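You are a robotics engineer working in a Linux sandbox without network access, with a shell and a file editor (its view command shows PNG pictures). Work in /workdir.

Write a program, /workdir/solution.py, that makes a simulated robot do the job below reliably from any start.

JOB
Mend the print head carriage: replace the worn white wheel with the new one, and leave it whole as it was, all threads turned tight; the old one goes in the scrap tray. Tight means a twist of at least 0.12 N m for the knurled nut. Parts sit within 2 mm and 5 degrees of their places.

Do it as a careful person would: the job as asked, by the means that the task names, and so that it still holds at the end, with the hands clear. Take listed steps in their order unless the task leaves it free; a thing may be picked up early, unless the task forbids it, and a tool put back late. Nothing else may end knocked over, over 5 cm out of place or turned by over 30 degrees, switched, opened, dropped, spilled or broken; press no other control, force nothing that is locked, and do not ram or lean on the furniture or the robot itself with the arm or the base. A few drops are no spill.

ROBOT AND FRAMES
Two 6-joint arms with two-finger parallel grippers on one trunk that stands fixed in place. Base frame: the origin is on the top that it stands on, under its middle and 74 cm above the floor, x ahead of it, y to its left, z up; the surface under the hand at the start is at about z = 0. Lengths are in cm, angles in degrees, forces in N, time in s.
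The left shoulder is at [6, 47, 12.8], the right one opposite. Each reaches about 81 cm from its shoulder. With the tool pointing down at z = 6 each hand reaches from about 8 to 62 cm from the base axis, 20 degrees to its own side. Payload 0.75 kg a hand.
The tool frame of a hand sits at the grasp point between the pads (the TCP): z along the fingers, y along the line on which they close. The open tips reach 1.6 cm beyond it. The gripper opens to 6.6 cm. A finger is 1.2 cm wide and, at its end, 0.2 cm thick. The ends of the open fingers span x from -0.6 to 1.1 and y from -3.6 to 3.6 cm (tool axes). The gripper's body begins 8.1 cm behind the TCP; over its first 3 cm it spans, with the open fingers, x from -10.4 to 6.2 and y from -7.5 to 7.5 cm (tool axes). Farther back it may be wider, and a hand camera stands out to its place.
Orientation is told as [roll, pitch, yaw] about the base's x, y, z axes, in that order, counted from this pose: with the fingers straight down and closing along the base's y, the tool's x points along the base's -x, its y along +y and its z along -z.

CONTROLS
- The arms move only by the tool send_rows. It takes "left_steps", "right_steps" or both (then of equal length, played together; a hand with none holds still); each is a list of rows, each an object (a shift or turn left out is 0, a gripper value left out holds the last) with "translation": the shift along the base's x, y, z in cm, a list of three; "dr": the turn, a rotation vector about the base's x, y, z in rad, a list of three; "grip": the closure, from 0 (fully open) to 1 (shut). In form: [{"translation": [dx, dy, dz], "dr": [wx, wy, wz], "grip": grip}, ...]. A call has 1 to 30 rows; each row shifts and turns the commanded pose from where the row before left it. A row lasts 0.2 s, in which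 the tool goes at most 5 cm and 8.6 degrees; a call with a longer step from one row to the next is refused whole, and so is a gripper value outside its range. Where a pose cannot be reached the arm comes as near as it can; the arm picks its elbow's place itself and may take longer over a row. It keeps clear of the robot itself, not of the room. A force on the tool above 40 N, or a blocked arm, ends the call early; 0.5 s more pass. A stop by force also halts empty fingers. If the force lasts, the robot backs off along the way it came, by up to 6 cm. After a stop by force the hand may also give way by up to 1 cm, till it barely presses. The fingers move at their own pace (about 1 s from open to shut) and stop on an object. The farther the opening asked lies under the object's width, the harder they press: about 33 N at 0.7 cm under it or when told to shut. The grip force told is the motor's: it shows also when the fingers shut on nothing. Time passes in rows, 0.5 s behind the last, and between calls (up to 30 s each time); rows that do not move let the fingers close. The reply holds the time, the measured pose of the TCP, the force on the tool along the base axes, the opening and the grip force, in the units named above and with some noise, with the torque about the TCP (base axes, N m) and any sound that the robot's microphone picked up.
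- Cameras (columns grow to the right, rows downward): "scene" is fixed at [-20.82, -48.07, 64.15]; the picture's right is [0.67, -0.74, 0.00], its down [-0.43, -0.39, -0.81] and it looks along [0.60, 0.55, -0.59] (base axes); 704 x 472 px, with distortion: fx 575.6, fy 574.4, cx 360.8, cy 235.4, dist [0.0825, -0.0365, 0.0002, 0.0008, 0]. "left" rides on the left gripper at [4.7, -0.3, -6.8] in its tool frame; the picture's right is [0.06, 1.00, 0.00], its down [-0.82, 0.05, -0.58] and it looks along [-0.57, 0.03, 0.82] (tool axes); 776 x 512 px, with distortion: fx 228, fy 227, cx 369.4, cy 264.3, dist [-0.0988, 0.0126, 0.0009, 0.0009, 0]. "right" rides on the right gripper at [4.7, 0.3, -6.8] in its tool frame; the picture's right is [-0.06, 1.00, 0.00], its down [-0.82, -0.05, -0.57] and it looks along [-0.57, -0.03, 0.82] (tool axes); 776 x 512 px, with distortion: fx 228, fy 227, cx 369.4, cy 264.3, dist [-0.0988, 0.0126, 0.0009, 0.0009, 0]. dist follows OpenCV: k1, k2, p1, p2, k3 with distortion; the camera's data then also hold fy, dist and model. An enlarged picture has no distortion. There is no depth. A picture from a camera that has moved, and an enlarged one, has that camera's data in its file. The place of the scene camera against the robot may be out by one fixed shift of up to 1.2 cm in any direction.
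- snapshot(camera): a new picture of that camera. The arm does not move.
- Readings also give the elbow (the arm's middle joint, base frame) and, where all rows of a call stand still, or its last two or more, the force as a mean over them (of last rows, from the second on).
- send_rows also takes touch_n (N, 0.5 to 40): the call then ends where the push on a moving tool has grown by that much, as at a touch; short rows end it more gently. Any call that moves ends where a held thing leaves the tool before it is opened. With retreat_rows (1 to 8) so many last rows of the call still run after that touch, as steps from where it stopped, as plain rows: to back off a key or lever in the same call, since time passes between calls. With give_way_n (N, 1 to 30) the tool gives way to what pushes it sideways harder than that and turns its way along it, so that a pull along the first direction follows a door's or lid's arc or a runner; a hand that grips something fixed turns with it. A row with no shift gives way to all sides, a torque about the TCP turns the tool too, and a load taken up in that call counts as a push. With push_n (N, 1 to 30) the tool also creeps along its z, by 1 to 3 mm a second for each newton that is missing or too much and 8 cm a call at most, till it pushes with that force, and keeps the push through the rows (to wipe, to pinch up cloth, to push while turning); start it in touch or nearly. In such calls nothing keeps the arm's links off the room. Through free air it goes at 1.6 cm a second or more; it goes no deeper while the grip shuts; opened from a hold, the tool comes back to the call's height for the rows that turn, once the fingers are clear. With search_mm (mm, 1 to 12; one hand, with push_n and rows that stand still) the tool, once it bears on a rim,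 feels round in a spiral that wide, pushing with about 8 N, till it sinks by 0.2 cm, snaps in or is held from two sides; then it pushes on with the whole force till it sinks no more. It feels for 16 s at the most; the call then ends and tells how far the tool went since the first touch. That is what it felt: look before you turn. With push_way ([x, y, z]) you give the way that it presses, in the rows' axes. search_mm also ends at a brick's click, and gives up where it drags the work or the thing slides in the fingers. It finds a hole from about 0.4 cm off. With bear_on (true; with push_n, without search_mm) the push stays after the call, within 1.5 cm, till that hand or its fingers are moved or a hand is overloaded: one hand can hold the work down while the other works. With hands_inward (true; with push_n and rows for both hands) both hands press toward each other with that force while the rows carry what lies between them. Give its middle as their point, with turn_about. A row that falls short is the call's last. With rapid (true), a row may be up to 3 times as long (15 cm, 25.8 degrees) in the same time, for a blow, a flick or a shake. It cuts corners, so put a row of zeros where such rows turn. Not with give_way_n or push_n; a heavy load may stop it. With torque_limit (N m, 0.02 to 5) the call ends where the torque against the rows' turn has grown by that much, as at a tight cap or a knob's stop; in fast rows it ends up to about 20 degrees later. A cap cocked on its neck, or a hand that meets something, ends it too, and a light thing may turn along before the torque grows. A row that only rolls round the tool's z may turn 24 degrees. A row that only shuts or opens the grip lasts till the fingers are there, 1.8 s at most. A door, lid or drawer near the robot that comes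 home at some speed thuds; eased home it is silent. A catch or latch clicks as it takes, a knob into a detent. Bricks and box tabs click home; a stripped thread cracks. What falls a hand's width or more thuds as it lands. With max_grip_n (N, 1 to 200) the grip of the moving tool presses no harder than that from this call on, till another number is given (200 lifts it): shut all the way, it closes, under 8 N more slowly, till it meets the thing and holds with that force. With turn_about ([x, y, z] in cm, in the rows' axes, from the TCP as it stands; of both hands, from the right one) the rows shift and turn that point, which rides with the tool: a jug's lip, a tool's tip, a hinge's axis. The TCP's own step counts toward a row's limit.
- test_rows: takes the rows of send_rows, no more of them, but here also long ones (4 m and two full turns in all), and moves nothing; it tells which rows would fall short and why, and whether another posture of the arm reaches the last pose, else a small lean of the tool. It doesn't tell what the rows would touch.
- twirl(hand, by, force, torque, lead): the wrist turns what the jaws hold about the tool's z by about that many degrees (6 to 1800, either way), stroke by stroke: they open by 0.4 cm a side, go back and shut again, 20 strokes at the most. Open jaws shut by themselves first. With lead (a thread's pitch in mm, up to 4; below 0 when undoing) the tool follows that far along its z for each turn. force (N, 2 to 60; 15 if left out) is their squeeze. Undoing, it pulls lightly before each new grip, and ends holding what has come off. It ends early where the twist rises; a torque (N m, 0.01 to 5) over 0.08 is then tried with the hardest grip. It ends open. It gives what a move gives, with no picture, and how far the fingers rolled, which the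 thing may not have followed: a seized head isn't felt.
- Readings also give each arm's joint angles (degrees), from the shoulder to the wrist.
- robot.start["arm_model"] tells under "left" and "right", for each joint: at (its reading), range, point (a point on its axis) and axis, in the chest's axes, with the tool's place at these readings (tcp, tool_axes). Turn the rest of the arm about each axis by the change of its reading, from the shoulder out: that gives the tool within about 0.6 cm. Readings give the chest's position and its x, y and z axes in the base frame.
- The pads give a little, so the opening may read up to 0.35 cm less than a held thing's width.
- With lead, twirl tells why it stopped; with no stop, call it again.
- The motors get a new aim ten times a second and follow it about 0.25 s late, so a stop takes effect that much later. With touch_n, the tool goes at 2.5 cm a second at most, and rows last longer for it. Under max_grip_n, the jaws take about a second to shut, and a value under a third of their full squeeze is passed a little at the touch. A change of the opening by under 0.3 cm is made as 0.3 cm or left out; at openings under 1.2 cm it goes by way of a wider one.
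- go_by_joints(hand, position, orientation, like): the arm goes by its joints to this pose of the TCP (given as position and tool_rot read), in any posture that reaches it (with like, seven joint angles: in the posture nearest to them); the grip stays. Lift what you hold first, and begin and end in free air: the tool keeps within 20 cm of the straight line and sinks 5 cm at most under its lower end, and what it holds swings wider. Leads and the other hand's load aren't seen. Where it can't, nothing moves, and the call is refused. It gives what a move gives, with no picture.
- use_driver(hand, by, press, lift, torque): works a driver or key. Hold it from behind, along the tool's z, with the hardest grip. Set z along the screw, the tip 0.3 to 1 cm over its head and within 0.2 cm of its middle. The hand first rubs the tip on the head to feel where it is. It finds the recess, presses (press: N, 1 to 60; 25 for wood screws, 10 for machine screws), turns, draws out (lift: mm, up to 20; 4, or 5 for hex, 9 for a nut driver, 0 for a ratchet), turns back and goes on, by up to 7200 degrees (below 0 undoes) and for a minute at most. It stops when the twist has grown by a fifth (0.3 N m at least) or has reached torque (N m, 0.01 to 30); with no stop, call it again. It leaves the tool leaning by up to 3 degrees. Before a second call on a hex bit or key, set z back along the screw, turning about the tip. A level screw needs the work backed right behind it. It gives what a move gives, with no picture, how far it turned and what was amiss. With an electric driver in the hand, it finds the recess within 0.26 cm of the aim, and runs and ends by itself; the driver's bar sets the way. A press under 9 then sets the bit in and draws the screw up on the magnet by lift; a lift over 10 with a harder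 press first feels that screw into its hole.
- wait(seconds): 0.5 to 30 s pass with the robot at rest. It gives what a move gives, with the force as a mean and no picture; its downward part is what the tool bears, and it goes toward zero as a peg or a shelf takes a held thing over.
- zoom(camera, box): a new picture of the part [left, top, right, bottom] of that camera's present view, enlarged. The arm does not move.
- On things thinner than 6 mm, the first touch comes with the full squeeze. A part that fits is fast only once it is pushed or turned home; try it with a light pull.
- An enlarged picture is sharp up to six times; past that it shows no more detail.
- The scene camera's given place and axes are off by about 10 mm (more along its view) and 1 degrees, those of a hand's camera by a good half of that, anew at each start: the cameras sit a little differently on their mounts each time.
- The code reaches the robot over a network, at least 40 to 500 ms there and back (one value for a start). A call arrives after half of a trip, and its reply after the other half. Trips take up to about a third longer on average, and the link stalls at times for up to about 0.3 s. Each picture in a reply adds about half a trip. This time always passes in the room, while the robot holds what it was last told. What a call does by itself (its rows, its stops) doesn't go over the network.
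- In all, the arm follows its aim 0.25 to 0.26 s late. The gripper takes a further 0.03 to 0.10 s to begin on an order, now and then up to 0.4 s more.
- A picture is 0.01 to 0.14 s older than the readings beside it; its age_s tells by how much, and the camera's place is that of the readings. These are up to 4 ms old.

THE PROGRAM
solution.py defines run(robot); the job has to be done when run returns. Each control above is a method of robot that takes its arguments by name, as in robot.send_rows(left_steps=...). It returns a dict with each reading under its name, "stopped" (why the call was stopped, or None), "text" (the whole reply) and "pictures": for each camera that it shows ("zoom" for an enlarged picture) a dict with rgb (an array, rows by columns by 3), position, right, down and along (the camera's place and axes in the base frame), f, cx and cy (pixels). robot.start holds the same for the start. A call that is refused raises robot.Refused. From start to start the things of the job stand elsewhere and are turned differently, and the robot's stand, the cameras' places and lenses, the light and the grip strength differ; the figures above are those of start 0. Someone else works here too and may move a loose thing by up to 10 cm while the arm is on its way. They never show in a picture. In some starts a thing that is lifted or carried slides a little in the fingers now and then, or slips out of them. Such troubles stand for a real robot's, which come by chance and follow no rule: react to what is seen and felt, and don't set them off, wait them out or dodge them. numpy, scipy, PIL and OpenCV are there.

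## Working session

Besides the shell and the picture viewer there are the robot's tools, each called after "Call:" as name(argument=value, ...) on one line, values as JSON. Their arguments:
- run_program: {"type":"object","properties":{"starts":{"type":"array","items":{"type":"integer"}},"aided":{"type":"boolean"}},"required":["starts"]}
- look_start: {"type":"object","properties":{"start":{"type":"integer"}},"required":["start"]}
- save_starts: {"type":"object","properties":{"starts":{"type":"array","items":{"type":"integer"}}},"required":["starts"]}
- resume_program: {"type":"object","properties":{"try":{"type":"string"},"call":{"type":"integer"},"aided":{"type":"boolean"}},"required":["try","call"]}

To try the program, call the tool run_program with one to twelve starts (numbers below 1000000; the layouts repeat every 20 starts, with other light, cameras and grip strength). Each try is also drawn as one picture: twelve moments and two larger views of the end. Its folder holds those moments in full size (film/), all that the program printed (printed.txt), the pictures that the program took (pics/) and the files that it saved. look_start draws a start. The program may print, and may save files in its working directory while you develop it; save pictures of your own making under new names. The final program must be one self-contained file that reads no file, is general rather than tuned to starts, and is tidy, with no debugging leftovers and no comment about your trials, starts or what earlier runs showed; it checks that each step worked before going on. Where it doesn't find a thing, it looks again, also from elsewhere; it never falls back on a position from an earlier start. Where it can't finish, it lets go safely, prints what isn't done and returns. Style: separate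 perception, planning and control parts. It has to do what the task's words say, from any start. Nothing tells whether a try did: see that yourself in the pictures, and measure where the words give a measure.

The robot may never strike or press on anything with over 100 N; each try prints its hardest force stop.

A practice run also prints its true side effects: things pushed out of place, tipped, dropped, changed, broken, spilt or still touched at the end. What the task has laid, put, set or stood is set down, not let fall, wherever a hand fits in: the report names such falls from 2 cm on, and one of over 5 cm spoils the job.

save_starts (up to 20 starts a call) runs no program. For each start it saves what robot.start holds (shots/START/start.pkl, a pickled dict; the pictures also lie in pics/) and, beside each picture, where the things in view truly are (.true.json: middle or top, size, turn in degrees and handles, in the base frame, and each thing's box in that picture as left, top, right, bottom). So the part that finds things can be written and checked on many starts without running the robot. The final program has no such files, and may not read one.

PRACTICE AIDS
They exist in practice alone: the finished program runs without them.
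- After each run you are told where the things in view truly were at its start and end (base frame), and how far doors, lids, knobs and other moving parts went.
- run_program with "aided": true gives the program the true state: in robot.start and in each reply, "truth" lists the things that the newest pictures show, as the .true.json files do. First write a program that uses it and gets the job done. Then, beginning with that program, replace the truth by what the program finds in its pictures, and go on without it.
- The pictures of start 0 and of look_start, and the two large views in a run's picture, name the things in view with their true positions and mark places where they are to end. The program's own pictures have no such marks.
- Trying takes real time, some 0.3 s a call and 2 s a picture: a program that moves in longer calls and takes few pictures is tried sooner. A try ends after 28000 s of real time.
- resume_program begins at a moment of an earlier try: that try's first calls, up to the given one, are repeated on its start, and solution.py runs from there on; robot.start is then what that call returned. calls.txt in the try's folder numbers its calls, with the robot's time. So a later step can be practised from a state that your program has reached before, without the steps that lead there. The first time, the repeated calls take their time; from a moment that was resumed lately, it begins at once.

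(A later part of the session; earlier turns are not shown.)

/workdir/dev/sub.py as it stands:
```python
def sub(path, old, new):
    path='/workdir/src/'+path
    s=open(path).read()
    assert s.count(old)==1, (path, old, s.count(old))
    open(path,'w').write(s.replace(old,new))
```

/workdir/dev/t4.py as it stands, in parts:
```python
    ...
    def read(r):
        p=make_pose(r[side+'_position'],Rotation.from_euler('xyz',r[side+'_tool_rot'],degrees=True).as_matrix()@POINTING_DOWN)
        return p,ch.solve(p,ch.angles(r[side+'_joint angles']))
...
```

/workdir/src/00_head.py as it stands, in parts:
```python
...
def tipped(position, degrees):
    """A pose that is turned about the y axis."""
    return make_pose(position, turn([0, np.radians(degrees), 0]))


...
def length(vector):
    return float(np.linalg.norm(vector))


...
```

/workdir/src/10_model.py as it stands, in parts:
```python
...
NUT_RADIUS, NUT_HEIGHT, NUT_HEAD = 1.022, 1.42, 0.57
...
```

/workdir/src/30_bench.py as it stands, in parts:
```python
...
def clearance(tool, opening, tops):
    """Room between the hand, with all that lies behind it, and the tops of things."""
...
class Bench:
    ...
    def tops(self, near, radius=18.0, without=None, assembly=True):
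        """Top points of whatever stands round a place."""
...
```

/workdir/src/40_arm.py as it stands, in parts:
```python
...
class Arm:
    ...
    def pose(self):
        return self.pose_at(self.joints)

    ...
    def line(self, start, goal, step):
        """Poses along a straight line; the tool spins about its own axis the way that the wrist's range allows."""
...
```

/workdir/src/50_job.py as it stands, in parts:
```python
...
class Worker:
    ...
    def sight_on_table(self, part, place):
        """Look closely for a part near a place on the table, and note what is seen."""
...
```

```bash
cd /workdir && awk 'length>120 {print FILENAME": "FNR": "length": "$0}' src/*.py | grep -v "note(" ; python3 -m pyflakes solution.py 2>&1 | head; python3 - <<'E'
import ast,re
t=open('/workdir/solution.py').read()
tree=ast.parse(t)
names=set()
for n in ast.walk(tree):
    if isinstance(n,(ast.FunctionDef,ast.ClassDef)): names.add(n.name)
for n in tree.body:
    if isinstance(n,ast.Assign):
        for x in ast.walk(n):
            if isinstance(x,ast.Name) and isinstance(x.ctx,ast.Store): names.add(x.id)
for n in ast.walk(tree):
    if isinstance(n,ast.ClassDef):
        for b in n.body:
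            if isinstance(b,ast.Assign):
                for x in ast.walk(b):
                    if isinstance(x,ast.Name) and isinstance(x.ctx,ast.Store): names.add(x.id)
for nm in sorted(names):
    c=len(re.findall(r'\b'+re.escape(nm)+r'\b',t))
    if c<2: print('unused',nm)
E
grep -n "open(\|pickle\|truth\|DEV\|note(" solution.py; cat dev/hooks.py | head -120; ls dev
```

```text
src/10_model.py: 98: 122:             [np.eye(4), tipped((-0.6, 0, 0.36), 47), tipped((-0.85, 0, NUT_RADIUS), 90), tipped((0, 0, NUT_HEIGHT), 180)])
src/30_bench.py: 183: 121:         """Of some poses of the tool, the index of one with room, in reach, upright and with little turn of the wrist."""
src/30_bench.py: 237: 122:             if all(clearance(pose, arm.opening, self.tops(pose[:3, 3])) > 1.0 for pose in arm.line(*across, 3.0)[1:-1:2]):
src/40_arm.py: 14: 122:     count = int(max(1, np.ceil(length(gap[:3]) / 4.9), np.ceil(np.degrees(length(gap[3:])) / (23.5 if rolling else 8.5))))
src/50_job.py: 249: 121:         if not self.sight_on_table(part, place) or length((part.middle - place)[:2]) > 0.3 or abs(part.tilt - tilt) > 45:
python3.13: No module named pyflakes
963:        self.note(robot.start)
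969:    def note(self, reply):
1056:        self.note(self.robot.go_by_joints(hand=self.side, position=self.command[:3, 3].tolist(),
1062:        reply = self.note(self.robot.send_rows(**{self.side + "_steps": rows}))
import pickle,base64,zlib,traceback
np.set_printoptions(precision=2,suppress=True,linewidth=200)
class Log:
    def __init__(s,robot): s.r=robot; s.start=robot.start; s.Refused=robot.Refused; s.calls=[]; s.n=0; s.t=0; s.states={}
    def __getattr__(s,name):
        if name.startswith('__'): raise AttributeError(name)
        def f(**k):
            if name in('zoom','snapshot') and JOB[0] is not None: s.states[s.n+1]=freeze(JOB[0])
            r=getattr(s.r,name)(**k); s.n+=1; s.t=r.get('time',s.t)
            s.calls.append((s.n,name,k,{a:b for a,b in r.items() if a not in('pictures','text')})); return r
        return f
    def save(s): pickle.dump(({a:b for a,b in s.start.items() if a!='pictures'},s.calls),open('log.pkl','wb')); open('states.z','wb').write(zlib.compress(pickle.dumps(s.states)))
def draw(v):
    im=np.ascontiguousarray(v.rgb.clip(0,255).astype(np.uint8)[:,:,::-1])
    for px,n,off,hit in v.marks:
        for p,h in zip(px,hit): cv2.circle(im,tuple(np.round(p*16).astype(int)),12,(0,255,0) if h else (255,0,255),-1,cv2.LINE_AA,4)
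    return im
NOTES=[]; ROBOT=[None]; JOB=[None]
def note(*a,view=None):
    r=ROBOT[0]; line='%d %.0fs '%(r.n,r.t)+' '.join('%.2f'%x if isinstance(x,(float,np.floating)) else str(x) for x in a)
    NOTES.append(line); open('notes.txt','a').write(line+'\n')
    if view is not None:
        view.tag=getattr(view,'tag',None) or 'v%04d_%s.jpg'%(r.n,a[0].split()[0]); cv2.imwrite(view.tag,draw(view))
def deg(g): return np.r_[g[:3]*10,np.degrees(g[3:])].round(1)
def show_map(b):
    im=np.zeros(GRID.shape[:2]+(3,),np.uint8); im[b.bare]=(110,150,180)
    for x,y,z in b.tops(np.array([30,0]),99): cv2.circle(im,(int((y+50)/CELL),int(x/CELL)),1,(255-int(z*9),0,int(z*9)),-1)
    cv2.imwrite('map%04d.png'%ROBOT[0].n,im[::-1,::-1])
def truth_near(reply,pose):
    t=reply.get('truth')
    if not t: return ''
    t=t if isinstance(t,list) else sum(t.values(),[])
    t=[x for x in t if x['name'] in('wheel','worn white wheel','knurled nut','wheel brace')]
    if not t: return ''
    x=min(t,key=lambda x:length(np.array(x['centre'])-pose[:3,3]-[0,0,.6]))
    return '<%s %s y%s t%s>'%(x['name'][-5:],x['centre'],x['yaw'],x['tilt'])
KINDS=[NUTS,WHEELS,WORN_WHEELS,BRACES]
def freeze(job):
    b=job.bench; P=lambda p:dict(vars(p),kind=[k is p.kind for k in KINDS].index(True))
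    return dict(parts=[P(p) for p in b.parts],bench={k:v for k,v in vars(b).items() if k not in('nuts','wheels','brace','spare','parts','worn')},
      arms=[dict({k:v for k,v in vars(a).items() if k not in('robot','reply','lens','chain')},chain=vars(a.chain),lens=dict(a.lens,rgb=a.lens['rgb'].shape)) for a in job.arms],
      arm=job.arms.index(job.arm) if job.arm else None,worn=b.parts.index(b.worn) if b.worn else None,n=ROBOT[0].n)
def thaw(d,robot):
    job=Worker.__new__(Worker); job.bench=b=Bench(); job.eyes=Eyes(b); job.failed_picks=collections.Counter(); vars(b).update(d['bench']); job.arms=[]
    for p,v in zip(b.parts,d['parts']): vars(p).update(v,kind=KINDS[v['kind']])
    for v in d['arms']:
        a=Arm.__new__(Arm); vars(a).update(v); a.chain=Kinematics.__new__(Kinematics); vars(a.chain).update(v['chain']); a.lens['rgb']=np.zeros(v['lens']['rgb'],np.uint8); a.robot=robot; job.arms.append(a)
        if a.side+'_position' in robot.start: a.note(robot.start)
    job.arm=job.arms[d['arm']] if d['arm'] is not None else None; b.worn=b.parts[d['worn']] if d['worn'] is not None else None; robot.n=d['n']
    return job
STATE=None; STOP=None
class Enough(Exception): pass
def checkpoint(what):
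    open('state%04d.txt'%ROBOT[0].n,'wb').write(base64.b64encode(zlib.compress(pickle.dumps(freeze(JOB[0]))))); note('===',what)
    if STOP and what.startswith(STOP): raise Enough()
def adopt(bench,worker):
    JOB[0]=thaw(pickle.loads(zlib.decompress(base64.b64decode(STATE))),ROBOT[0]) if STATE else worker
    return JOB[0].bench,JOB[0]
_run=run; _Worker_init=Worker.__init__
def run(robot):
    robot=ROBOT[0]=Log(robot)
    if STATE: Worker.__init__=Worker.survey=lambda *a:None
    try: _run(robot); note('=== end')
    except Enough: print('enough')
    except Exception as e:
        note(traceback.format_exc()); print('CRASH',repr(e))
    finally: robot.save()
_res.py
again.py
an1.pkl
an1.py
an2.py
an3.py
an4.py
ba0.py
ba1.py
build.py
calls.py
cmd.py
cmd2.py
e1.py
e2.py
e3.py
e4.py
ebase.py
exp1.py
exp2.py
exp_head.py
he.pkl
hooks.py
kin.py
lib.py
list.py
model0.py
mont.py
plot.py
res.py
steps.py
sub.py
t1.py
t2.py
t20.py
t21.py
t22.py
t23.py
t24.py
t25.py
t26.py
t27.py
t28.py
t29.py
t3.py
t30.py
t31.py
t32.py
t33.py
t34.py
t35.py
t36.py
t37.py
t38.py
t39.py
t4.py
t40.py
t41.py
t42.py
t43.py
t5.py
t6.py
t_he.py
t_top.py
tight.py
tr.py
truth.py
x1.py
x2.py
x3.py
x4.py
x5.py
x6.py
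```

```bash
cd /workdir && python3 - <<'E'
exec(open('/workdir/dev/sub.py').read())
sub('10_model.py','''            [np.eye(4), tipped((-0.6, 0, 0.36), 47), tipped((-0.85, 0, NUT_RADIUS), 90), tipped((0, 0, NUT_HEIGHT), 180)])''',
'''            [np.eye(4), tipped((-0.6, 0, 0.36), 47), tipped((-0.85, 0, NUT_RADIUS), 90),
             tipped((0, 0, NUT_HEIGHT), 180)])''')
sub('30_bench.py','''"""Of some poses of the tool, the index of one with room, in reach, upright and with little turn of the wrist."""''',
'''"""The index of a pose of the tool that has room, is in reach and upright, and turns the wrist little."""''')
sub('30_bench.py','''            if all(clearance(pose, arm.opening, self.tops(pose[:3, 3])) > 1.0 for pose in arm.line(*across, 3.0)[1:-1:2]):
                break''','''            passed = arm.line(*across, 3.0)[1:-1:2]
            if all(clearance(pose, arm.opening, self.tops(pose[:3, 3])) > 1.0 for pose in passed):
                break''')
sub('40_arm.py','''    count = int(max(1, np.ceil(length(gap[:3]) / 4.9), np.ceil(np.degrees(length(gap[3:])) / (23.5 if rolling else 8.5))))''',
'''    count = int(np.ceil(max(1, length(gap[:3]) / 4.9, np.degrees(length(gap[3:])) / (23.5 if rolling else 8.5))))''')
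sub('50_job.py','''        if not self.sight_on_table(part, place) or length((part.middle - place)[:2]) > 0.3 or abs(part.tilt - tilt) > 45:
''','''        seen = self.sight_on_table(part, place)
        if not seen or length((part.middle - place)[:2]) > 0.3 or abs(part.tilt - tilt) > 45:
''')
E
python3 dev/build.py dev; cat dev/t28.py dev/t29.py dev/t30.py dev/tight.py dev/x4.py
```

```text
2067 lines
import sys,re,numpy as np
for d in sys.argv[1:]:
    ins=[]; cur=None
    for l in open(d+'/notes.txt'):
        w=l.split()
        if len(w)<3: continue
        if '===' in l:
            if cur: ins.append(cur)
            cur=None
            if 'put on' in l: cur=[w[-1][:2],0]
        if w[2]=='over': cur[1]+=1
        if w[2]=='held':
            g=np.array(l.split('[')[1].split(']')[0].split(),float); sh=float(l.split('[')[0].split()[-2])
            if np.abs(g[:3]).max()>2.2 or np.abs(g[3:]).max()>4 or sh<0.6: print('   ',d[-7:],l.strip()[:140])
        if w[2] in('caught','stop'): print('   ',d[-7:],l.strip()[:140])
        if w[2]=='inspect' and (w[3]=='failed' or float(w[4])<0.7 or float(w[-1])>0.2): print('   ',d[-7:],l.strip()[:140])
        if w[2]=='seated' and float(l.split('[')[0].split()[-2])<0.65: print('   ',d[-7:],l.strip()[:140])
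        if w[2]=='examine' and w[3]!='failed' and float(l.split('[')[0].split()[-2])<0.65: print('   ',d[-7:],l.strip()[:140])
        if w[2]=='fingers' and float(w[4])<0.8: print('   ',d[-7:],l.strip()[:140])
    print(d[-7:],'insert tries',[i[1] for i in ins])
import sys,glob,pickle,zlib,numpy as np
np.set_printoptions(precision=1,suppress=True,linewidth=200)
for d in sorted(sum([glob.glob(a) for a in sys.argv[1:]],[])):
    try: S=pickle.loads(zlib.decompress(open(d+'/states.z','rb').read()))
    except Exception as e: continue
    mx=np.zeros(6); first=None
    for n in sorted(S):
        for a in S[n]['arms']:
            s=np.abs(a['sag']-[0,-1.2,0,0,0,0]); mx=np.maximum(mx,s)
            if s.max()>3.2 and first is None: first=(n,a['side'],a['sag'],a['joints'])
    print(d,mx,first or '')
import sys,glob,pickle,numpy as np
np.set_printoptions(precision=1,suppress=True,linewidth=200)
lo=np.full(7,999.);hi=-lo
for d in sorted(sum([glob.glob(a) for a in sys.argv[1:]],[])):
    st,calls=pickle.load(open(d+'/log.pkl','rb'))
    odd=[(c[0],k[:50]) for c in calls for k in c[3] if 'leant' in k or 'reach' in k or 'stopped in' in k or k=='heard']
    J=np.array([c[3][s+'_joint angles'] for c in calls for s in('left','right') if s+'_joint angles' in c[3]])
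    print(d,len(calls),'sh',J[:,1].min(),J[:,1].max(),'el',J[:,3].min(),J[:,3].max(),'pitch',J[:,5].min(),J[:,5].max(),odd[:4] or '')
import sys,re
for d in sys.argv[1:]:
    cur=None; out=[]
    for l in open(d+'/notes.txt'):
        if '===' in l:
            if cur: 
                T=[x for x in cur if x[0]>30]; S=[x for x in cur if x[0]<=30]
                print(d[5:],name,'big',' '.join('%.2f'%x[1] for x in T),'| n',len(S),' '.join('%d:%.2f(x%.2f y%s t%s)'%x for x in S[-5:]),'z',z)
            cur=[] if 'tighten' in l else None; name=l.split('===')[1].strip()[-1]
        m=re.search(r' turn (-?\d+) twist (\S+) .*\) \[ ?(\S+) .*?(y(\S+) t(\d+)>)? *$',l)
        if m and cur is not None: cur.append((int(m[1]),float(m[2]),float(m[3]),m[5] and m[5][:-2],m[6]))
        m=re.search(r'seated nut.*\s(\S+) ?\] \S+$',l)
        if m: z=m[1]
# emulate one slip per run: the fingers open a little for a moment in the middle of a carry
import random
_play=Arm.play; PLAN={}
def play(self,rows):
    part=JOB[0].bench.held
    if not PLAN:
        R=PLAN['r']=random.Random(int(ROBOT[0].start['right_position'][0]*100)+int(ROBOT[0].start['left_position'][1]*1e4)+SALT)
        PLAN['what']=R.choice(CHOICES); note('PLAN',PLAN['what'])
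    if part is not None and PLAN['what']==STEP[0] and len(rows)>=5 and PLAN['r'].random()<0.8:
        PLAN['what']=None; rows=[dict(r) for r in rows]; k=PLAN['r'].randrange(0,len(rows)-3)
        rows[k]['grip']=1-(part.kind.width+0.4)/WIDE_OPEN; rows[k+3]['grip']=1.0
        r=_play(self,rows); note('DROP',part.name,k,len(rows),self.opening,self.reply.get('heard','')); return r
    return _play(self,rows)
Arm.play=play
SALT=0; STEP=['']
CHOICES=['set aside nut 1','set aside nut 2','set aside nut 3','put on nut 1','put on nut 2','put on nut 3','put on the new wheel','put on the new wheel','scrap the worn wheel','put on the brace','set aside the brace']
_checkpoint=checkpoint
def checkpoint(what):
    _checkpoint(what); STEP[0]=what
    t=None
    for c in ROBOT[0].calls[::-1]:
        if c[3].get('truth'): t=c[3]['truth']; break
    if t and PLAN.get('what',1) is None and what.startswith(('pick up','find')):
        t=t if isinstance(t,list) else sum(t.values(),[])
        note('   truth',' '.join('%s%s t%s'%(x['name'][-5:],x['centre'],x['tilt']) for x in t if x['name'] in('wheel','worn white wheel','knurled nut','wheel brace') and (x['centre'][2]<5.5 or x['tilt']>10)))
```

Call:
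run_program(starts=[132,133,134,135,136,137,138,139,140,141,142,143])

```text
start 132: the program ran to its end; ended at 1095 s after 837 calls; force stops 0; side effects: none; picture: runs/030_start132/film.png
truly, at the start (base frame, cm): wheel middle [16.0, -13.7, 0.5], turned 18.0 degrees; wheel middle [27.0, 2.6, 6.0], turned -90.0 degrees; wheel middle [27.0, -2.6, 6.0], turned -90.0 degrees; wheel brace middle [24.0, 0.0, 7.4], turned -90.0 degrees; knurled nut middle [21.0, 0.0, 9.1], turned -90.0 degrees; knurled nut middle [27.0, 2.6, 9.1], turned -90.0 degrees; knurled nut middle [27.0, -2.6, 9.1], turned -90.0 degrees; worn white wheel middle [21.0, 0.0, 6.0], turned -90.0 degrees; scrap top [25.0, 17.0, 0.4], turned -90.0 degrees; carriage leaflet middle [46.4, -5.2, 13.3], turned -79.0 degrees; spare print head middle [24.0, 0.0, 5.3], turned -90.0 degrees; scrap tray middle [25.0, 17.0, 1.1], turned -90.0 degrees; motor pinion middle [29.0, -37.0, 0.7], turned -90.0 degrees; belt pulley middle [36.5, -37.5, 0.7], turned -90.0 degrees; double gear middle [21.0, -36.0, 1.2], turned -90.0 degrees; output gear middle [30.0, -45.0, 2.0], turned -90.0 degrees
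truly, at the end (base frame, cm): wheel middle [21.0, 0.0, 6.0], turned 48.0 degrees; wheel middle [27.0, 2.6, 6.0], turned -90.0 degrees; wheel middle [27.0, -2.6, 6.0], turned -91.0 degrees; wheel brace middle [24.0, 0.0, 7.4], turned -90.0 degrees; knurled nut middle [21.0, 0.0, 9.1], turned -92.0 degrees; knurled nut middle [27.0, 2.6, 9.1], turned 75.0 degrees; knurled nut middle [27.0, -2.6, 9.1], turned 89.0 degrees; worn white wheel middle [25.1, 17.1, 0.9], turned -61.0 degrees; scrap top [25.0, 17.0, 0.4], turned -90.0 degrees; double gear middle [21.0, -36.0, 1.2], turned -90.0 degrees; double gear middle [21.0, -45.0, 1.2], turned -90.0 degrees; motor shaft middle [22.5, -56.4, 6.9], turned to -0.0 degrees (shut 0.0, open 360.0); motor pinion middle [29.0, -37.0, 0.7], turned -90.0 degrees; output gear middle [30.0, -45.0, 2.0], turned -90.0 degrees; scrap tray middle [25.0, 17.0, 1.1], turned -90.0 degrees; belt pulley middle [36.5, -37.5, 0.7], turned -90.0 degrees
truly, parts that move: motor shaft turns from 0 (shut) to 360 (open) degrees: -0 at the start, -0 to -0 on the way, -0 at the end
The wheel is replaced and the nuts are tight.

start 133: the program ran to its end; ended at 1107 s after 784 calls; force stops 0; side effects: none; picture: runs/030_start133/film.png
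truly, at the start (base frame, cm): wheel middle [14.2, -10.4, 0.5], turned 144.0 degrees; wheel middle [32.0, -2.4, 6.0], turned -90.0 degrees; wheel middle [32.0, -7.6, 6.0], turned -90.0 degrees; wheel brace middle [29.0, -5.0, 7.4], turned -90.0 degrees; knurled nut middle [26.0, -5.0, 9.1], turned -90.0 degrees; knurled nut middle [32.0, -2.4, 9.1], turned -90.0 degrees; knurled nut middle [32.0, -7.6, 9.1], turned -90.0 degrees; worn white wheel middle [26.0, -5.0, 6.0], turned -90.0 degrees; scrap top [30.0, 12.0, 0.4], turned -90.0 degrees; scrap tray middle [30.0, 12.0, 1.1], turned -90.0 degrees; spare print head middle [29.0, -5.0, 5.3], turned -90.0 degrees; carriage leaflet middle [55.6, 4.1, 13.3], turned -77.0 degrees; double gear middle [26.0, -41.0, 1.2], turned -90.0 degrees; motor pinion middle [34.0, -42.0, 0.7], turned -90.0 degrees; belt pulley middle [41.5, -42.5, 0.7], turned -90.0 degrees; output gear middle [35.0, -50.0, 2.0], turned -90.0 degrees
truly, at the end (base frame, cm): wheel middle [26.0, -5.0, 6.0], turned -154.0 degrees; wheel middle [32.0, -2.5, 6.0], turned -92.0 degrees; wheel middle [31.9, -7.6, 6.0], turned -90.0 degrees; wheel brace middle [29.0, -5.0, 7.4], turned -91.0 degrees; knurled nut middle [26.0, -5.0, 9.1], turned 73.0 degrees; knurled nut middle [32.0, -2.4, 9.1], turned 76.0 degrees; knurled nut middle [32.0, -7.6, 9.1], turned 78.0 degrees; worn white wheel middle [30.4, 12.9, 0.9], turned 178.0 degrees; scrap top [30.1, 12.2, 0.4], turned -90.0 degrees; double gear middle [26.0, -41.0, 1.2], turned -90.0 degrees; double gear middle [26.0, -50.0, 1.2], turned -90.0 degrees; motor pinion middle [34.0, -42.0, 0.7], turned -90.0 degrees; motor shaft middle [27.5, -61.4, 6.9], turned to -0.0 degrees (shut 0.0, open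 360.0); output gear middle [35.0, -50.0, 2.0], turned -90.0 degrees; scrap tray middle [30.1, 12.2, 1.1], turned -90.0 degrees; belt pulley middle [41.5, -42.5, 0.7], turned -90.0 degrees
truly, parts that move: motor shaft turns from 0 (shut) to 360 (open) degrees: -0 at the start, -0 to -0 on the way, -0 at the end
The wheel is replaced and the nuts are tight.

start 134: the program ran to its end; ended at 1192 s after 832 calls; force stops 0; side effects: none; picture: runs/030_start134/film.png
truly, at the start (base frame, cm): wheel middle [19.4, -11.9, 0.5], turned -49.0 degrees; wheel middle [32.0, -2.4, 6.0], turned -90.0 degrees; wheel middle [32.0, -7.6, 6.0], turned -90.0 degrees; wheel brace middle [29.0, -5.0, 7.4], turned -90.0 degrees; knurled nut middle [26.0, -5.0, 9.1], turned -90.0 degrees; knurled nut middle [32.0, -2.4, 9.1], turned -90.0 degrees; knurled nut middle [32.0, -7.6, 9.1], turned -90.0 degrees; worn white wheel middle [26.0, -5.0, 6.0], turned -90.0 degrees; scrap top [30.0, 12.0, 0.4], turned -90.0 degrees; scrap tray middle [30.0, 12.0, 1.1], turned -90.0 degrees; spare print head middle [29.0, -5.0, 5.3], turned -90.0 degrees; carriage leaflet middle [54.9, 7.9, 13.3], turned -94.0 degrees; motor pinion middle [34.0, -42.0, 0.7], turned -90.0 degrees; belt pulley middle [41.5, -42.5, 0.7], turned -90.0 degrees; double gear middle [26.0, -41.0, 1.2], turned -90.0 degrees; output gear middle [35.0, -50.0, 2.0], turned -90.0 degrees
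truly, at the end (base frame, cm): wheel middle [26.0, -5.0, 6.0], turned -95.0 degrees; wheel middle [32.0, -2.4, 6.0], turned -90.0 degrees; wheel middle [32.0, -7.6, 6.0], turned -90.0 degrees; wheel brace middle [29.0, -5.0, 7.4], turned -91.0 degrees; knurled nut middle [26.0, -5.0, 9.1], turned 75.0 degrees; knurled nut middle [32.0, -2.4, 9.1], turned 89.0 degrees; knurled nut middle [32.0, -7.6, 9.1], turned 89.0 degrees; worn white wheel middle [30.2, 12.0, 0.9], turned -32.0 degrees; scrap top [30.2, 11.5, 0.4], turned -90.0 degrees; double gear middle [26.0, -41.0, 1.2], turned -90.0 degrees; double gear middle [26.0, -50.0, 1.2], turned -90.0 degrees; motor pinion middle [34.0, -42.0, 0.7], turned -90.0 degrees; motor shaft middle [27.5, -61.4, 6.9], turned to -0.0 degrees (shut 0.0, open 360.0); output gear middle [35.0, -50.0, 2.0], turned -90.0 degrees; belt pulley middle [41.5, -42.5, 0.7], turned -90.0 degrees; scrap tray middle [30.2, 11.5, 1.1], turned -90.0 degrees
truly, parts that move: motor shaft turns from 0 (shut) to 360 (open) degrees: -0 at the start, -0 to -0 on the way, -0 at the end
The wheel is replaced and the nuts are tight.

start 135: the program ran to its end; ended at 1155 s after 841 calls; force stops 0; side effects: none; picture: runs/030_start135/film.png
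truly, at the start (base frame, cm): wheel middle [11.2, 10.0, 0.5], turned -44.0 degrees; wheel middle [27.0, 7.6, 6.0], turned -90.0 degrees; wheel middle [27.0, 2.4, 6.0], turned -90.0 degrees; wheel brace middle [24.0, 5.0, 7.4], turned -90.0 degrees; knurled nut middle [21.0, 5.0, 9.1], turned -90.0 degrees; knurled nut middle [27.0, 7.6, 9.1], turned -90.0 degrees; knurled nut middle [27.0, 2.4, 9.1], turned -90.0 degrees; worn white wheel middle [21.0, 5.0, 6.0], turned -90.0 degrees; scrap top [25.0, 22.0, 0.4], turned -90.0 degrees; spare print head middle [24.0, 5.0, 5.3], turned -90.0 degrees; carriage leaflet middle [49.5, 1.6, 13.3], turned -99.0 degrees; scrap tray middle [25.0, 22.0, 1.1], turned -90.0 degrees; double gear middle [21.0, -31.0, 1.2], turned -90.0 degrees; motor pinion middle [29.0, -32.0, 0.7], turned -90.0 degrees; belt pulley middle [36.5, -32.5, 0.7], turned -90.0 degrees; output gear middle [30.0, -40.0, 2.0], turned -90.0 degrees
truly, at the end (base frame, cm): wheel middle [21.0, 5.0, 6.0], turned -118.0 degrees; wheel middle [27.0, 7.6, 6.0], turned -90.0 degrees; wheel middle [26.9, 2.4, 6.0], turned -91.0 degrees; wheel brace middle [24.0, 5.0, 7.4], turned -90.0 degrees; knurled nut middle [21.0, 5.0, 9.1], turned 119.0 degrees; knurled nut middle [27.0, 7.6, 9.1], turned 75.0 degrees; knurled nut middle [27.0, 2.4, 9.1], turned 88.0 degrees; worn white wheel middle [25.0, 22.5, 0.9], turned -75.0 degrees; scrap top [24.8, 22.6, 0.4], turned -90.0 degrees; motor shaft middle [22.5, -51.4, 6.9], turned to -0.0 degrees (shut 0.0, open 360.0); double gear middle [21.0, -31.0, 1.2], turned -90.0 degrees; double gear middle [21.0, -40.0, 1.2], turned -90.0 degrees; motor pinion middle [29.0, -32.0, 0.7], turned -90.0 degrees; scrap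 tray middle [24.8, 22.6, 1.1], turned -90.0 degrees; output gear middle [30.0, -40.0, 2.0], turned -90.0 degrees; gearbox frame middle [22.5, -57.0, 6.1], turned -90.0 degrees
truly, parts that move: motor shaft turns from 0 (shut) to 360 (open) degrees: -0 at the start, -0 to -0 on the way, -0 at the end
The wheel is replaced and the nuts are tight.

start 136: the program ran to its end; ended at 1115 s after 834 calls; force stops 0; side effects: none; picture: runs/030_start136/film.png
truly, at the start (base frame, cm): wheel middle [28.4, -11.6, 0.5], turned 102.0 degrees; wheel middle [32.0, 2.6, 6.0], turned -90.0 degrees; wheel middle [32.0, -2.6, 6.0], turned -90.0 degrees; wheel brace middle [29.0, 0.0, 7.4], turned -90.0 degrees; knurled nut middle [26.0, 0.0, 9.1], turned -90.0 degrees; knurled nut middle [32.0, 2.6, 9.1], turned -90.0 degrees; knurled nut middle [32.0, -2.6, 9.1], turned -90.0 degrees; worn white wheel middle [26.0, 0.0, 6.0], turned -90.0 degrees; scrap top [33.3, 12.0, 0.4], turned 81.0 degrees; scrap tray middle [33.3, 12.0, 1.1], turned 81.0 degrees; spare print head middle [29.0, 0.0, 5.3], turned -90.0 degrees; double gear middle [26.0, -36.0, 1.2], turned -90.0 degrees; motor pinion middle [34.0, -37.0, 0.7], turned -90.0 degrees; carriage leaflet middle [55.4, 1.0, 13.3], turned -97.0 degrees; belt pulley middle [41.5, -37.5, 0.7], turned -90.0 degrees; output gear middle [35.0, -45.0, 2.0], turned -90.0 degrees
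truly, at the end (base frame, cm): wheel middle [26.0, 0.0, 6.0], turned 27.0 degrees; wheel middle [32.0, 2.6, 6.0], turned -90.0 degrees; wheel middle [32.0, -2.6, 6.0], turned -91.0 degrees; wheel brace middle [29.0, 0.0, 7.4], turned -91.0 degrees; knurled nut middle [26.0, 0.0, 9.1], turned 72.0 degrees; knurled nut middle [32.0, 2.6, 9.1], turned 89.0 degrees; knurled nut middle [32.0, -2.6, 9.1], turned 90.0 degrees; worn white wheel middle [33.6, 11.9, 0.9], turned -99.0 degrees; scrap top [33.3, 12.0, 0.4], turned 81.0 degrees; double gear middle [26.0, -36.0, 1.2], turned -90.0 degrees; double gear middle [26.0, -45.0, 1.2], turned -90.0 degrees; motor shaft middle [27.5, -56.4, 6.9], turned to -0.0 degrees (shut 0.0, open 360.0); motor pinion middle [34.0, -37.0, 0.7], turned -90.0 degrees; output gear middle [35.0, -45.0, 2.0], turned -90.0 degrees; belt pulley middle [41.5, -37.5, 0.7], turned -90.0 degrees; gearbox frame middle [27.5, -62.0, 6.1], turned -90.0 degrees
truly, parts that move: motor shaft turns from 0 (shut) to 360 (open) degrees: -0 at the start, -0 to -0 on the way, -0 at the end
The wheel is replaced and the nuts are tight.

start 137: the program ran to its end; ended at 1039 s after 803 calls; force stops 0; side effects: none; picture: runs/030_start137/film.png
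truly, at the start (base frame, cm): wheel middle [25.4, -28.5, 0.5], turned -93.0 degrees; wheel middle [32.0, -7.4, 6.0], turned -90.0 degrees; wheel middle [32.0, -12.6, 6.0], turned -90.0 degrees; wheel brace middle [29.0, -10.0, 7.4], turned -90.0 degrees; knurled nut middle [26.0, -10.0, 9.1], turned -90.0 degrees; knurled nut middle [32.0, -7.4, 9.1], turned -90.0 degrees; knurled nut middle [32.0, -12.6, 9.1], turned -90.0 degrees; worn white wheel middle [26.0, -10.0, 6.0], turned -90.0 degrees; scrap top [30.0, 7.0, 0.4], turned -90.0 degrees; motor pinion middle [34.0, -47.0, 0.7], turned -90.0 degrees; belt pulley middle [41.5, -47.5, 0.7], turned -90.0 degrees; double gear middle [26.0, -46.0, 1.2], turned -90.0 degrees; output gear middle [35.0, -55.0, 2.0], turned -90.0 degrees; ball bearing middle [43.0, -55.5, 0.5], turned -90.0 degrees; double gear middle [26.0, -55.0, 1.2], turned -90.0 degrees; motor shaft middle [27.5, -66.4, 6.9], turned to -0.0 degrees (shut 0.0, open 360.0)
truly, at the end (base frame, cm): wheel middle [26.0, -10.0, 6.0], turned -78.0 degrees; wheel middle [32.0, -7.4, 6.0], turned -89.0 degrees; wheel middle [32.0, -12.6, 6.0], turned -90.0 degrees; wheel brace middle [29.0, -10.0, 7.4], turned -90.0 degrees; knurled nut middle [26.0, -10.0, 9.1], turned 72.0 degrees; knurled nut middle [32.0, -7.4, 9.1], turned 122.0 degrees; knurled nut middle [32.0, -12.6, 9.1], turned -17.0 degrees; worn white wheel middle [30.2, 7.1, 0.9], turned -92.0 degrees; scrap top [30.1, 6.8, 0.4], turned -90.0 degrees; double gear middle [26.0, -46.0, 1.2], turned -90.0 degrees; motor pinion middle [34.0, -47.0, 0.7], turned -90.0 degrees; double gear middle [26.0, -55.0, 1.2], turned -90.0 degrees; spare print head middle [29.0, -10.0, 5.3], turned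 -91.0 degrees; motor shaft middle [27.5, -66.4, 6.9], turned to -0.0 degrees (shut 0.0, open 360.0); belt pulley middle [41.5, -47.5, 0.7], turned -90.0 degrees; scrap tray middle [30.1, 6.8, 1.1], turned -90.0 degrees
truly, parts that move: motor shaft turns from 0 (shut) to 360 (open) degrees: -0 at the start, -0 to -0 on the way, -0 at the end
The wheel is replaced and the nuts are tight.

start 138: the program ran to its end; ended at 1334 s after 867 calls; force stops 0; side effects: none; picture: runs/030_start138/film.png
truly, at the start (base frame, cm): wheel middle [35.6, -5.4, 0.5], turned 150.0 degrees; wheel middle [32.0, 7.6, 6.0], turned -90.0 degrees; wheel middle [32.0, 2.4, 6.0], turned -90.0 degrees; wheel brace middle [29.0, 5.0, 7.4], turned -90.0 degrees; knurled nut middle [26.0, 5.0, 9.1], turned -90.0 degrees; knurled nut middle [32.0, 7.6, 9.1], turned -90.0 degrees; knurled nut middle [32.0, 2.4, 9.1], turned -90.0 degrees; worn white wheel middle [26.0, 5.0, 6.0], turned -90.0 degrees; scrap top [30.0, 22.0, 0.4], turned -90.0 degrees; scrap tray middle [30.0, 22.0, 1.1], turned -90.0 degrees; spare print head middle [29.0, 5.0, 5.3], turned -90.0 degrees; carriage leaflet middle [57.2, -4.4, 13.3], turned -98.0 degrees; motor pinion middle [34.0, -32.0, 0.7], turned -90.0 degrees; double gear middle [26.0, -31.0, 1.2], turned -90.0 degrees; belt pulley middle [41.5, -32.5, 0.7], turned -90.0 degrees; output gear middle [35.0, -40.0, 2.0], turned -90.0 degrees
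truly, at the end (base frame, cm): wheel middle [26.0, 5.0, 6.0], turned -150.0 degrees; wheel middle [32.0, 7.6, 6.0], turned -90.0 degrees; wheel middle [32.0, 2.4, 6.0], turned -91.0 degrees; wheel brace middle [29.0, 5.0, 7.4], turned -90.0 degrees; knurled nut middle [26.0, 5.0, 9.1], turned -91.0 degrees; knurled nut middle [32.0, 7.6, 9.1], turned 90.0 degrees; knurled nut middle [32.0, 2.4, 9.1], turned 74.0 degrees; worn white wheel middle [30.2, 21.8, 0.9], turned -74.0 degrees; scrap top [30.0, 22.0, 0.4], turned -90.0 degrees; motor shaft middle [27.5, -51.4, 6.9], turned to -0.0 degrees (shut 0.0, open 360.0); double gear middle [26.0, -31.0, 1.2], turned -90.0 degrees; double gear middle [26.0, -40.0, 1.2], turned -90.0 degrees; motor pinion middle [34.0, -32.0, 0.7], turned -90.0 degrees; output gear middle [35.0, -40.0, 2.0], turned -90.0 degrees; scrap tray middle [30.0, 22.0, 1.1], turned -90.0 degrees; gearbox frame middle [27.5, -57.0, 6.1], turned -90.0 degrees
truly, parts that move: motor shaft turns from 0 (shut) to 360 (open) degrees: -0 at the start, -0 to -0 on the way, -0 at the end
Trouble (pick up the new wheel): the new wheel is not where it was
The wheel is replaced and the nuts are tight.

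start 139: the program ran to its end; ended at 1235 s after 816 calls; force stops 0; side effects: none; picture: runs/030_start139/film.png
truly, at the start (base frame, cm): wheel middle [35.3, -15.4, 0.5], turned -83.0 degrees; wheel middle [27.0, 2.6, 6.0], turned -90.0 degrees; wheel middle [27.0, -2.6, 6.0], turned -90.0 degrees; wheel brace middle [24.0, 0.0, 7.4], turned -90.0 degrees; knurled nut middle [21.0, 0.0, 9.1], turned -90.0 degrees; knurled nut middle [27.0, 2.6, 9.1], turned -90.0 degrees; knurled nut middle [27.0, -2.6, 9.1], turned -90.0 degrees; worn white wheel middle [21.0, 0.0, 6.0], turned -90.0 degrees; scrap top [33.1, 10.5, 0.4], turned -6.0 degrees; carriage leaflet middle [52.5, -10.9, 13.3], turned -95.0 degrees; scrap tray middle [33.1, 10.5, 1.1], turned -6.0 degrees; belt pulley middle [36.5, -37.5, 0.7], turned -90.0 degrees; motor pinion middle [29.0, -37.0, 0.7], turned -90.0 degrees; spare print head middle [24.0, 0.0, 5.3], turned -90.0 degrees; double gear middle [21.0, -36.0, 1.2], turned -90.0 degrees; output gear middle [30.0, -45.0, 2.0], turned -90.0 degrees
truly, at the end (base frame, cm): wheel middle [21.0, 0.1, 6.0], turned -161.0 degrees; wheel middle [27.0, 2.6, 6.0], turned -90.0 degrees; wheel middle [27.0, -2.6, 6.0], turned -90.0 degrees; wheel brace middle [24.0, 0.0, 7.4], turned -91.0 degrees; knurled nut middle [21.0, 0.0, 9.1], turned -108.0 degrees; knurled nut middle [27.0, 2.6, 9.1], turned 87.0 degrees; knurled nut middle [27.0, -2.6, 9.1], turned 25.0 degrees; worn white wheel middle [32.7, 10.3, 0.9], turned -6.0 degrees; scrap top [32.6, 10.5, 0.4], turned -6.0 degrees; double gear middle [21.0, -36.0, 1.2], turned -90.0 degrees; double gear middle [21.0, -45.0, 1.2], turned -90.0 degrees; motor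 pinion middle [29.0, -37.0, 0.7], turned -90.0 degrees; motor shaft middle [22.5, -56.4, 6.9], turned to -0.0 degrees (shut 0.0, open 360.0); output gear middle [30.0, -45.0, 2.0], turned -90.0 degrees; belt pulley middle [36.5, -37.5, 0.7], turned -90.0 degrees; ball bearing middle [38.0, -45.5, 0.5], turned -90.0 degrees
truly, parts that move: motor shaft turns from 0 (shut) to 360 (open) degrees: -0 at the start, -0 to -0 on the way, -0 at the end
The wheel is replaced and the nuts are tight.

start 140: the program ran to its end; ended at 1230 s after 785 calls; force stops 0; side effects: none; picture: runs/030_start140/film.png
truly, at the start (base frame, cm): wheel middle [22.4, -24.5, 0.5], turned 137.0 degrees; wheel middle [27.0, -7.4, 6.0], turned -90.0 degrees; wheel middle [27.0, -12.6, 6.0], turned -90.0 degrees; wheel brace middle [24.0, -10.0, 7.4], turned -90.0 degrees; knurled nut middle [21.0, -10.0, 9.1], turned -90.0 degrees; knurled nut middle [27.0, -7.4, 9.1], turned -90.0 degrees; knurled nut middle [27.0, -12.6, 9.1], turned -90.0 degrees; worn white wheel middle [21.0, -10.0, 6.0], turned -90.0 degrees; scrap top [37.1, -7.6, 0.4], turned 36.0 degrees; motor pinion middle [29.0, -47.0, 0.7], turned -90.0 degrees; double gear middle [21.0, -46.0, 1.2], turned -90.0 degrees; belt pulley middle [36.5, -47.5, 0.7], turned -90.0 degrees; output gear middle [30.0, -55.0, 2.0], turned -90.0 degrees; double gear middle [21.0, -55.0, 1.2], turned -90.0 degrees; ball bearing middle [38.0, -55.5, 0.5], turned -90.0 degrees; spare print head middle [24.0, -10.0, 5.3], turned -90.0 degrees
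truly, at the end (base frame, cm): wheel middle [21.0, -9.9, 6.0], turned -137.0 degrees; wheel middle [27.0, -7.4, 6.0], turned -90.0 degrees; wheel middle [27.0, -12.6, 6.0], turned -91.0 degrees; wheel brace middle [24.0, -10.0, 7.4], turned -91.0 degrees; knurled nut middle [21.0, -10.0, 9.1], turned 88.0 degrees; knurled nut middle [27.0, -7.4, 9.1], turned 72.0 degrees; knurled nut middle [27.0, -12.6, 9.1], turned 73.0 degrees; worn white wheel middle [37.3, -7.3, 0.9], turned -172.0 degrees; scrap top [37.1, -7.6, 0.4], turned 36.0 degrees; double gear middle [21.0, -46.0, 1.2], turned -90.0 degrees; motor pinion middle [29.0, -47.0, 0.7], turned -90.0 degrees; double gear middle [21.0, -55.0, 1.2], turned -90.0 degrees; belt pulley middle [36.5, -47.5, 0.7], turned -90.0 degrees; output gear middle [30.0, -55.0, 2.0], turned -90.0 degrees; spare print head middle [24.0, -10.0, 5.3], turned -91.0 degrees; motor shaft middle [22.5, -66.4, 6.9], turned to -0.0 degrees (shut 0.0, open 360.0)
truly, parts that move: motor shaft turns from 0 (shut) to 360 (open) degrees: -0 at the start, -0 to -0 on the way, -0 at the end
The wheel is replaced and the nuts are tight.

start 141: the program ran to its end; ended at 1361 s after 844 calls; force stops 0; side effects: none; picture: runs/030_start141/film.png
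truly, at the start (base frame, cm): wheel middle [12.6, -15.8, 0.5], turned 82.0 degrees; wheel middle [27.0, 2.6, 6.0], turned -90.0 degrees; wheel middle [27.0, -2.6, 6.0], turned -90.0 degrees; wheel brace middle [24.0, 0.0, 7.4], turned -90.0 degrees; knurled nut middle [21.0, 0.0, 9.1], turned -90.0 degrees; knurled nut middle [27.0, 2.6, 9.1], turned -90.0 degrees; knurled nut middle [27.0, -2.6, 9.1], turned -90.0 degrees; worn white wheel middle [21.0, 0.0, 6.0], turned -90.0 degrees; scrap top [31.0, 11.8, 0.4], turned 10.0 degrees; carriage leaflet middle [53.0, -9.3, 13.3], turned -89.0 degrees; spare print head middle [24.0, 0.0, 5.3], turned -90.0 degrees; scrap tray middle [31.0, 11.8, 1.1], turned 10.0 degrees; motor pinion middle [29.0, -37.0, 0.7], turned -90.0 degrees; belt pulley middle [36.5, -37.5, 0.7], turned -90.0 degrees; double gear middle [21.0, -36.0, 1.2], turned -90.0 degrees; output gear middle [30.0, -45.0, 2.0], turned -90.0 degrees
truly, at the end (base frame, cm): wheel middle [21.0, 0.0, 6.0], turned 46.0 degrees; wheel middle [27.0, 2.6, 6.0], turned -91.0 degrees; wheel middle [26.9, -2.6, 6.0], turned -91.0 degrees; wheel brace middle [24.0, 0.0, 7.4], turned -91.0 degrees; knurled nut middle [21.0, 0.0, 9.1], turned -93.0 degrees; knurled nut middle [27.0, 2.6, 9.1], turned 114.0 degrees; knurled nut middle [27.0, -2.6, 9.1], turned 85.0 degrees; worn white wheel middle [31.2, 11.4, 0.9], turned -22.0 degrees; scrap top [31.0, 11.8, 0.4], turned 10.0 degrees; double gear middle [21.0, -36.0, 1.2], turned -90.0 degrees; double gear middle [21.0, -45.0, 1.2], turned -90.0 degrees; motor pinion middle [29.0, -37.0, 0.7], turned -90.0 degrees; motor shaft middle [22.5, -56.4, 6.9], turned to -0.0 degrees (shut 0.0, open 360.0); output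 gear middle [30.0, -45.0, 2.0], turned -90.0 degrees; belt pulley middle [36.5, -37.5, 0.7], turned -90.0 degrees; ball bearing middle [38.0, -45.5, 0.5], turned -90.0 degrees
truly, parts that move: motor shaft turns from 0 (shut) to 360 (open) degrees: -0 at the start, -0 to -0 on the way, -0 at the end
The wheel is replaced and the nuts are tight.

start 142: the program ran to its end; ended at 1061 s after 790 calls; force stops 0; side effects: none; picture: runs/030_start142/film.png
truly, at the start (base frame, cm): wheel middle [14.8, -10.3, 0.5], turned 76.0 degrees; wheel middle [32.0, -2.4, 6.0], turned -90.0 degrees; wheel middle [32.0, -7.6, 6.0], turned -90.0 degrees; wheel brace middle [29.0, -5.0, 7.4], turned -90.0 degrees; knurled nut middle [26.0, -5.0, 9.1], turned -90.0 degrees; knurled nut middle [32.0, -2.4, 9.1], turned -90.0 degrees; knurled nut middle [32.0, -7.6, 9.1], turned -90.0 degrees; worn white wheel middle [26.0, -5.0, 6.0], turned -90.0 degrees; scrap top [30.0, 12.0, 0.4], turned -90.0 degrees; spare print head middle [29.0, -5.0, 5.3], turned -90.0 degrees; scrap tray middle [30.0, 12.0, 1.1], turned -90.0 degrees; carriage leaflet middle [55.2, -11.6, 13.3], turned -106.0 degrees; double gear middle [26.0, -41.0, 1.2], turned -90.0 degrees; motor pinion middle [34.0, -42.0, 0.7], turned -90.0 degrees; belt pulley middle [41.5, -42.5, 0.7], turned -90.0 degrees; output gear middle [35.0, -50.0, 2.0], turned -90.0 degrees
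truly, at the end (base frame, cm): wheel middle [26.0, -5.0, 6.0], turned -16.0 degrees; wheel middle [32.0, -2.4, 6.0], turned -91.0 degrees; wheel middle [32.0, -7.6, 6.0], turned -91.0 degrees; wheel brace middle [29.0, -5.0, 7.4], turned -91.0 degrees; knurled nut middle [26.0, -5.0, 9.1], turned 78.0 degrees; knurled nut middle [32.0, -2.4, 9.1], turned 74.0 degrees; knurled nut middle [32.0, -7.6, 9.1], turned 33.0 degrees; worn white wheel middle [30.7, 12.5, 0.9], turned -43.0 degrees; scrap top [30.5, 12.0, 0.4], turned -90.0 degrees; double gear middle [26.0, -41.0, 1.2], turned -90.0 degrees; double gear middle [26.0, -50.0, 1.2], turned -90.0 degrees; motor pinion middle [34.0, -42.0, 0.7], turned -90.0 degrees; output gear middle [35.0, -50.0, 2.0], turned -90.0 degrees; scrap tray middle [30.5, 12.0, 1.1], turned -90.0 degrees; belt pulley middle [41.5, -42.5, 0.7], turned -90.0 degrees; gearbox frame middle [27.5, -67.0, 6.1], turned -90.0 degrees
truly, parts that move: motor shaft turns from 0 (shut) to 360 (open) degrees: -0 at the start, -0 to -0 on the way, -0 at the end
Trouble (pick up nut 1): nut 1 has moved
The wheel is replaced and the nuts are tight.

start 143: the program ran to its end; ended at 1121 s after 859 calls; force stops 0; side effects: none; picture: runs/030_start143/film.png
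truly, at the start (base frame, cm): wheel middle [45.9, 5.0, 0.5], turned -32.0 degrees; wheel middle [32.0, 2.6, 6.0], turned -90.0 degrees; wheel middle [32.0, -2.6, 6.0], turned -90.0 degrees; wheel brace middle [29.0, 0.0, 7.4], turned -90.0 degrees; knurled nut middle [26.0, 0.0, 9.1], turned -90.0 degrees; knurled nut middle [32.0, 2.6, 9.1], turned -90.0 degrees; knurled nut middle [32.0, -2.6, 9.1], turned -90.0 degrees; worn white wheel middle [26.0, 0.0, 6.0], turned -90.0 degrees; scrap top [36.7, 11.3, 0.4], turned 177.0 degrees; spare print head middle [29.0, 0.0, 5.3], turned -90.0 degrees; scrap tray middle [36.7, 11.3, 1.1], turned 177.0 degrees; double gear middle [26.0, -36.0, 1.2], turned -90.0 degrees; carriage leaflet middle [60.8, -13.3, 13.3], turned -85.0 degrees; motor pinion middle [34.0, -37.0, 0.7], turned -90.0 degrees; belt pulley middle [41.5, -37.5, 0.7], turned -90.0 degrees; double gear middle [26.0, -45.0, 1.2], turned -90.0 degrees
truly, at the end (base frame, cm): wheel middle [26.0, 0.1, 6.0], turned -8.0 degrees; wheel middle [32.0, 2.6, 6.0], turned -90.0 degrees; wheel middle [31.9, -2.6, 6.0], turned -90.0 degrees; wheel brace middle [29.0, 0.0, 7.4], turned -90.0 degrees; knurled nut middle [26.0, 0.0, 9.1], turned -35.0 degrees; knurled nut middle [32.0, 2.6, 9.1], turned 110.0 degrees; knurled nut middle [32.0, -2.6, 9.1], turned -108.0 degrees; worn white wheel middle [36.2, 11.8, 0.9], turned -41.0 degrees; scrap top [36.1, 11.7, 0.4], turned 177.0 degrees; double gear middle [26.0, -36.0, 1.2], turned -90.0 degrees; double gear middle [26.0, -45.0, 1.2], turned -90.0 degrees; motor shaft middle [27.5, -56.4, 6.9], turned to -0.0 degrees (shut 0.0, open 360.0); motor pinion middle [34.0, -37.0, 0.7], turned -90.0 degrees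; output gear middle [35.0, -45.0, 2.0], turned -90.0 degrees; belt pulley middle [41.5, -37.5, 0.7], turned -90.0 degrees; gearbox frame middle [27.5, -62.0, 6.1], turned -90.0 degrees
truly, parts that move: motor shaft turns from 0 (shut) to 360 (open) degrees: -0 at the start, -0 to -0 on the way, -0 at the end
The wheel is replaced and the nuts are tight.
```

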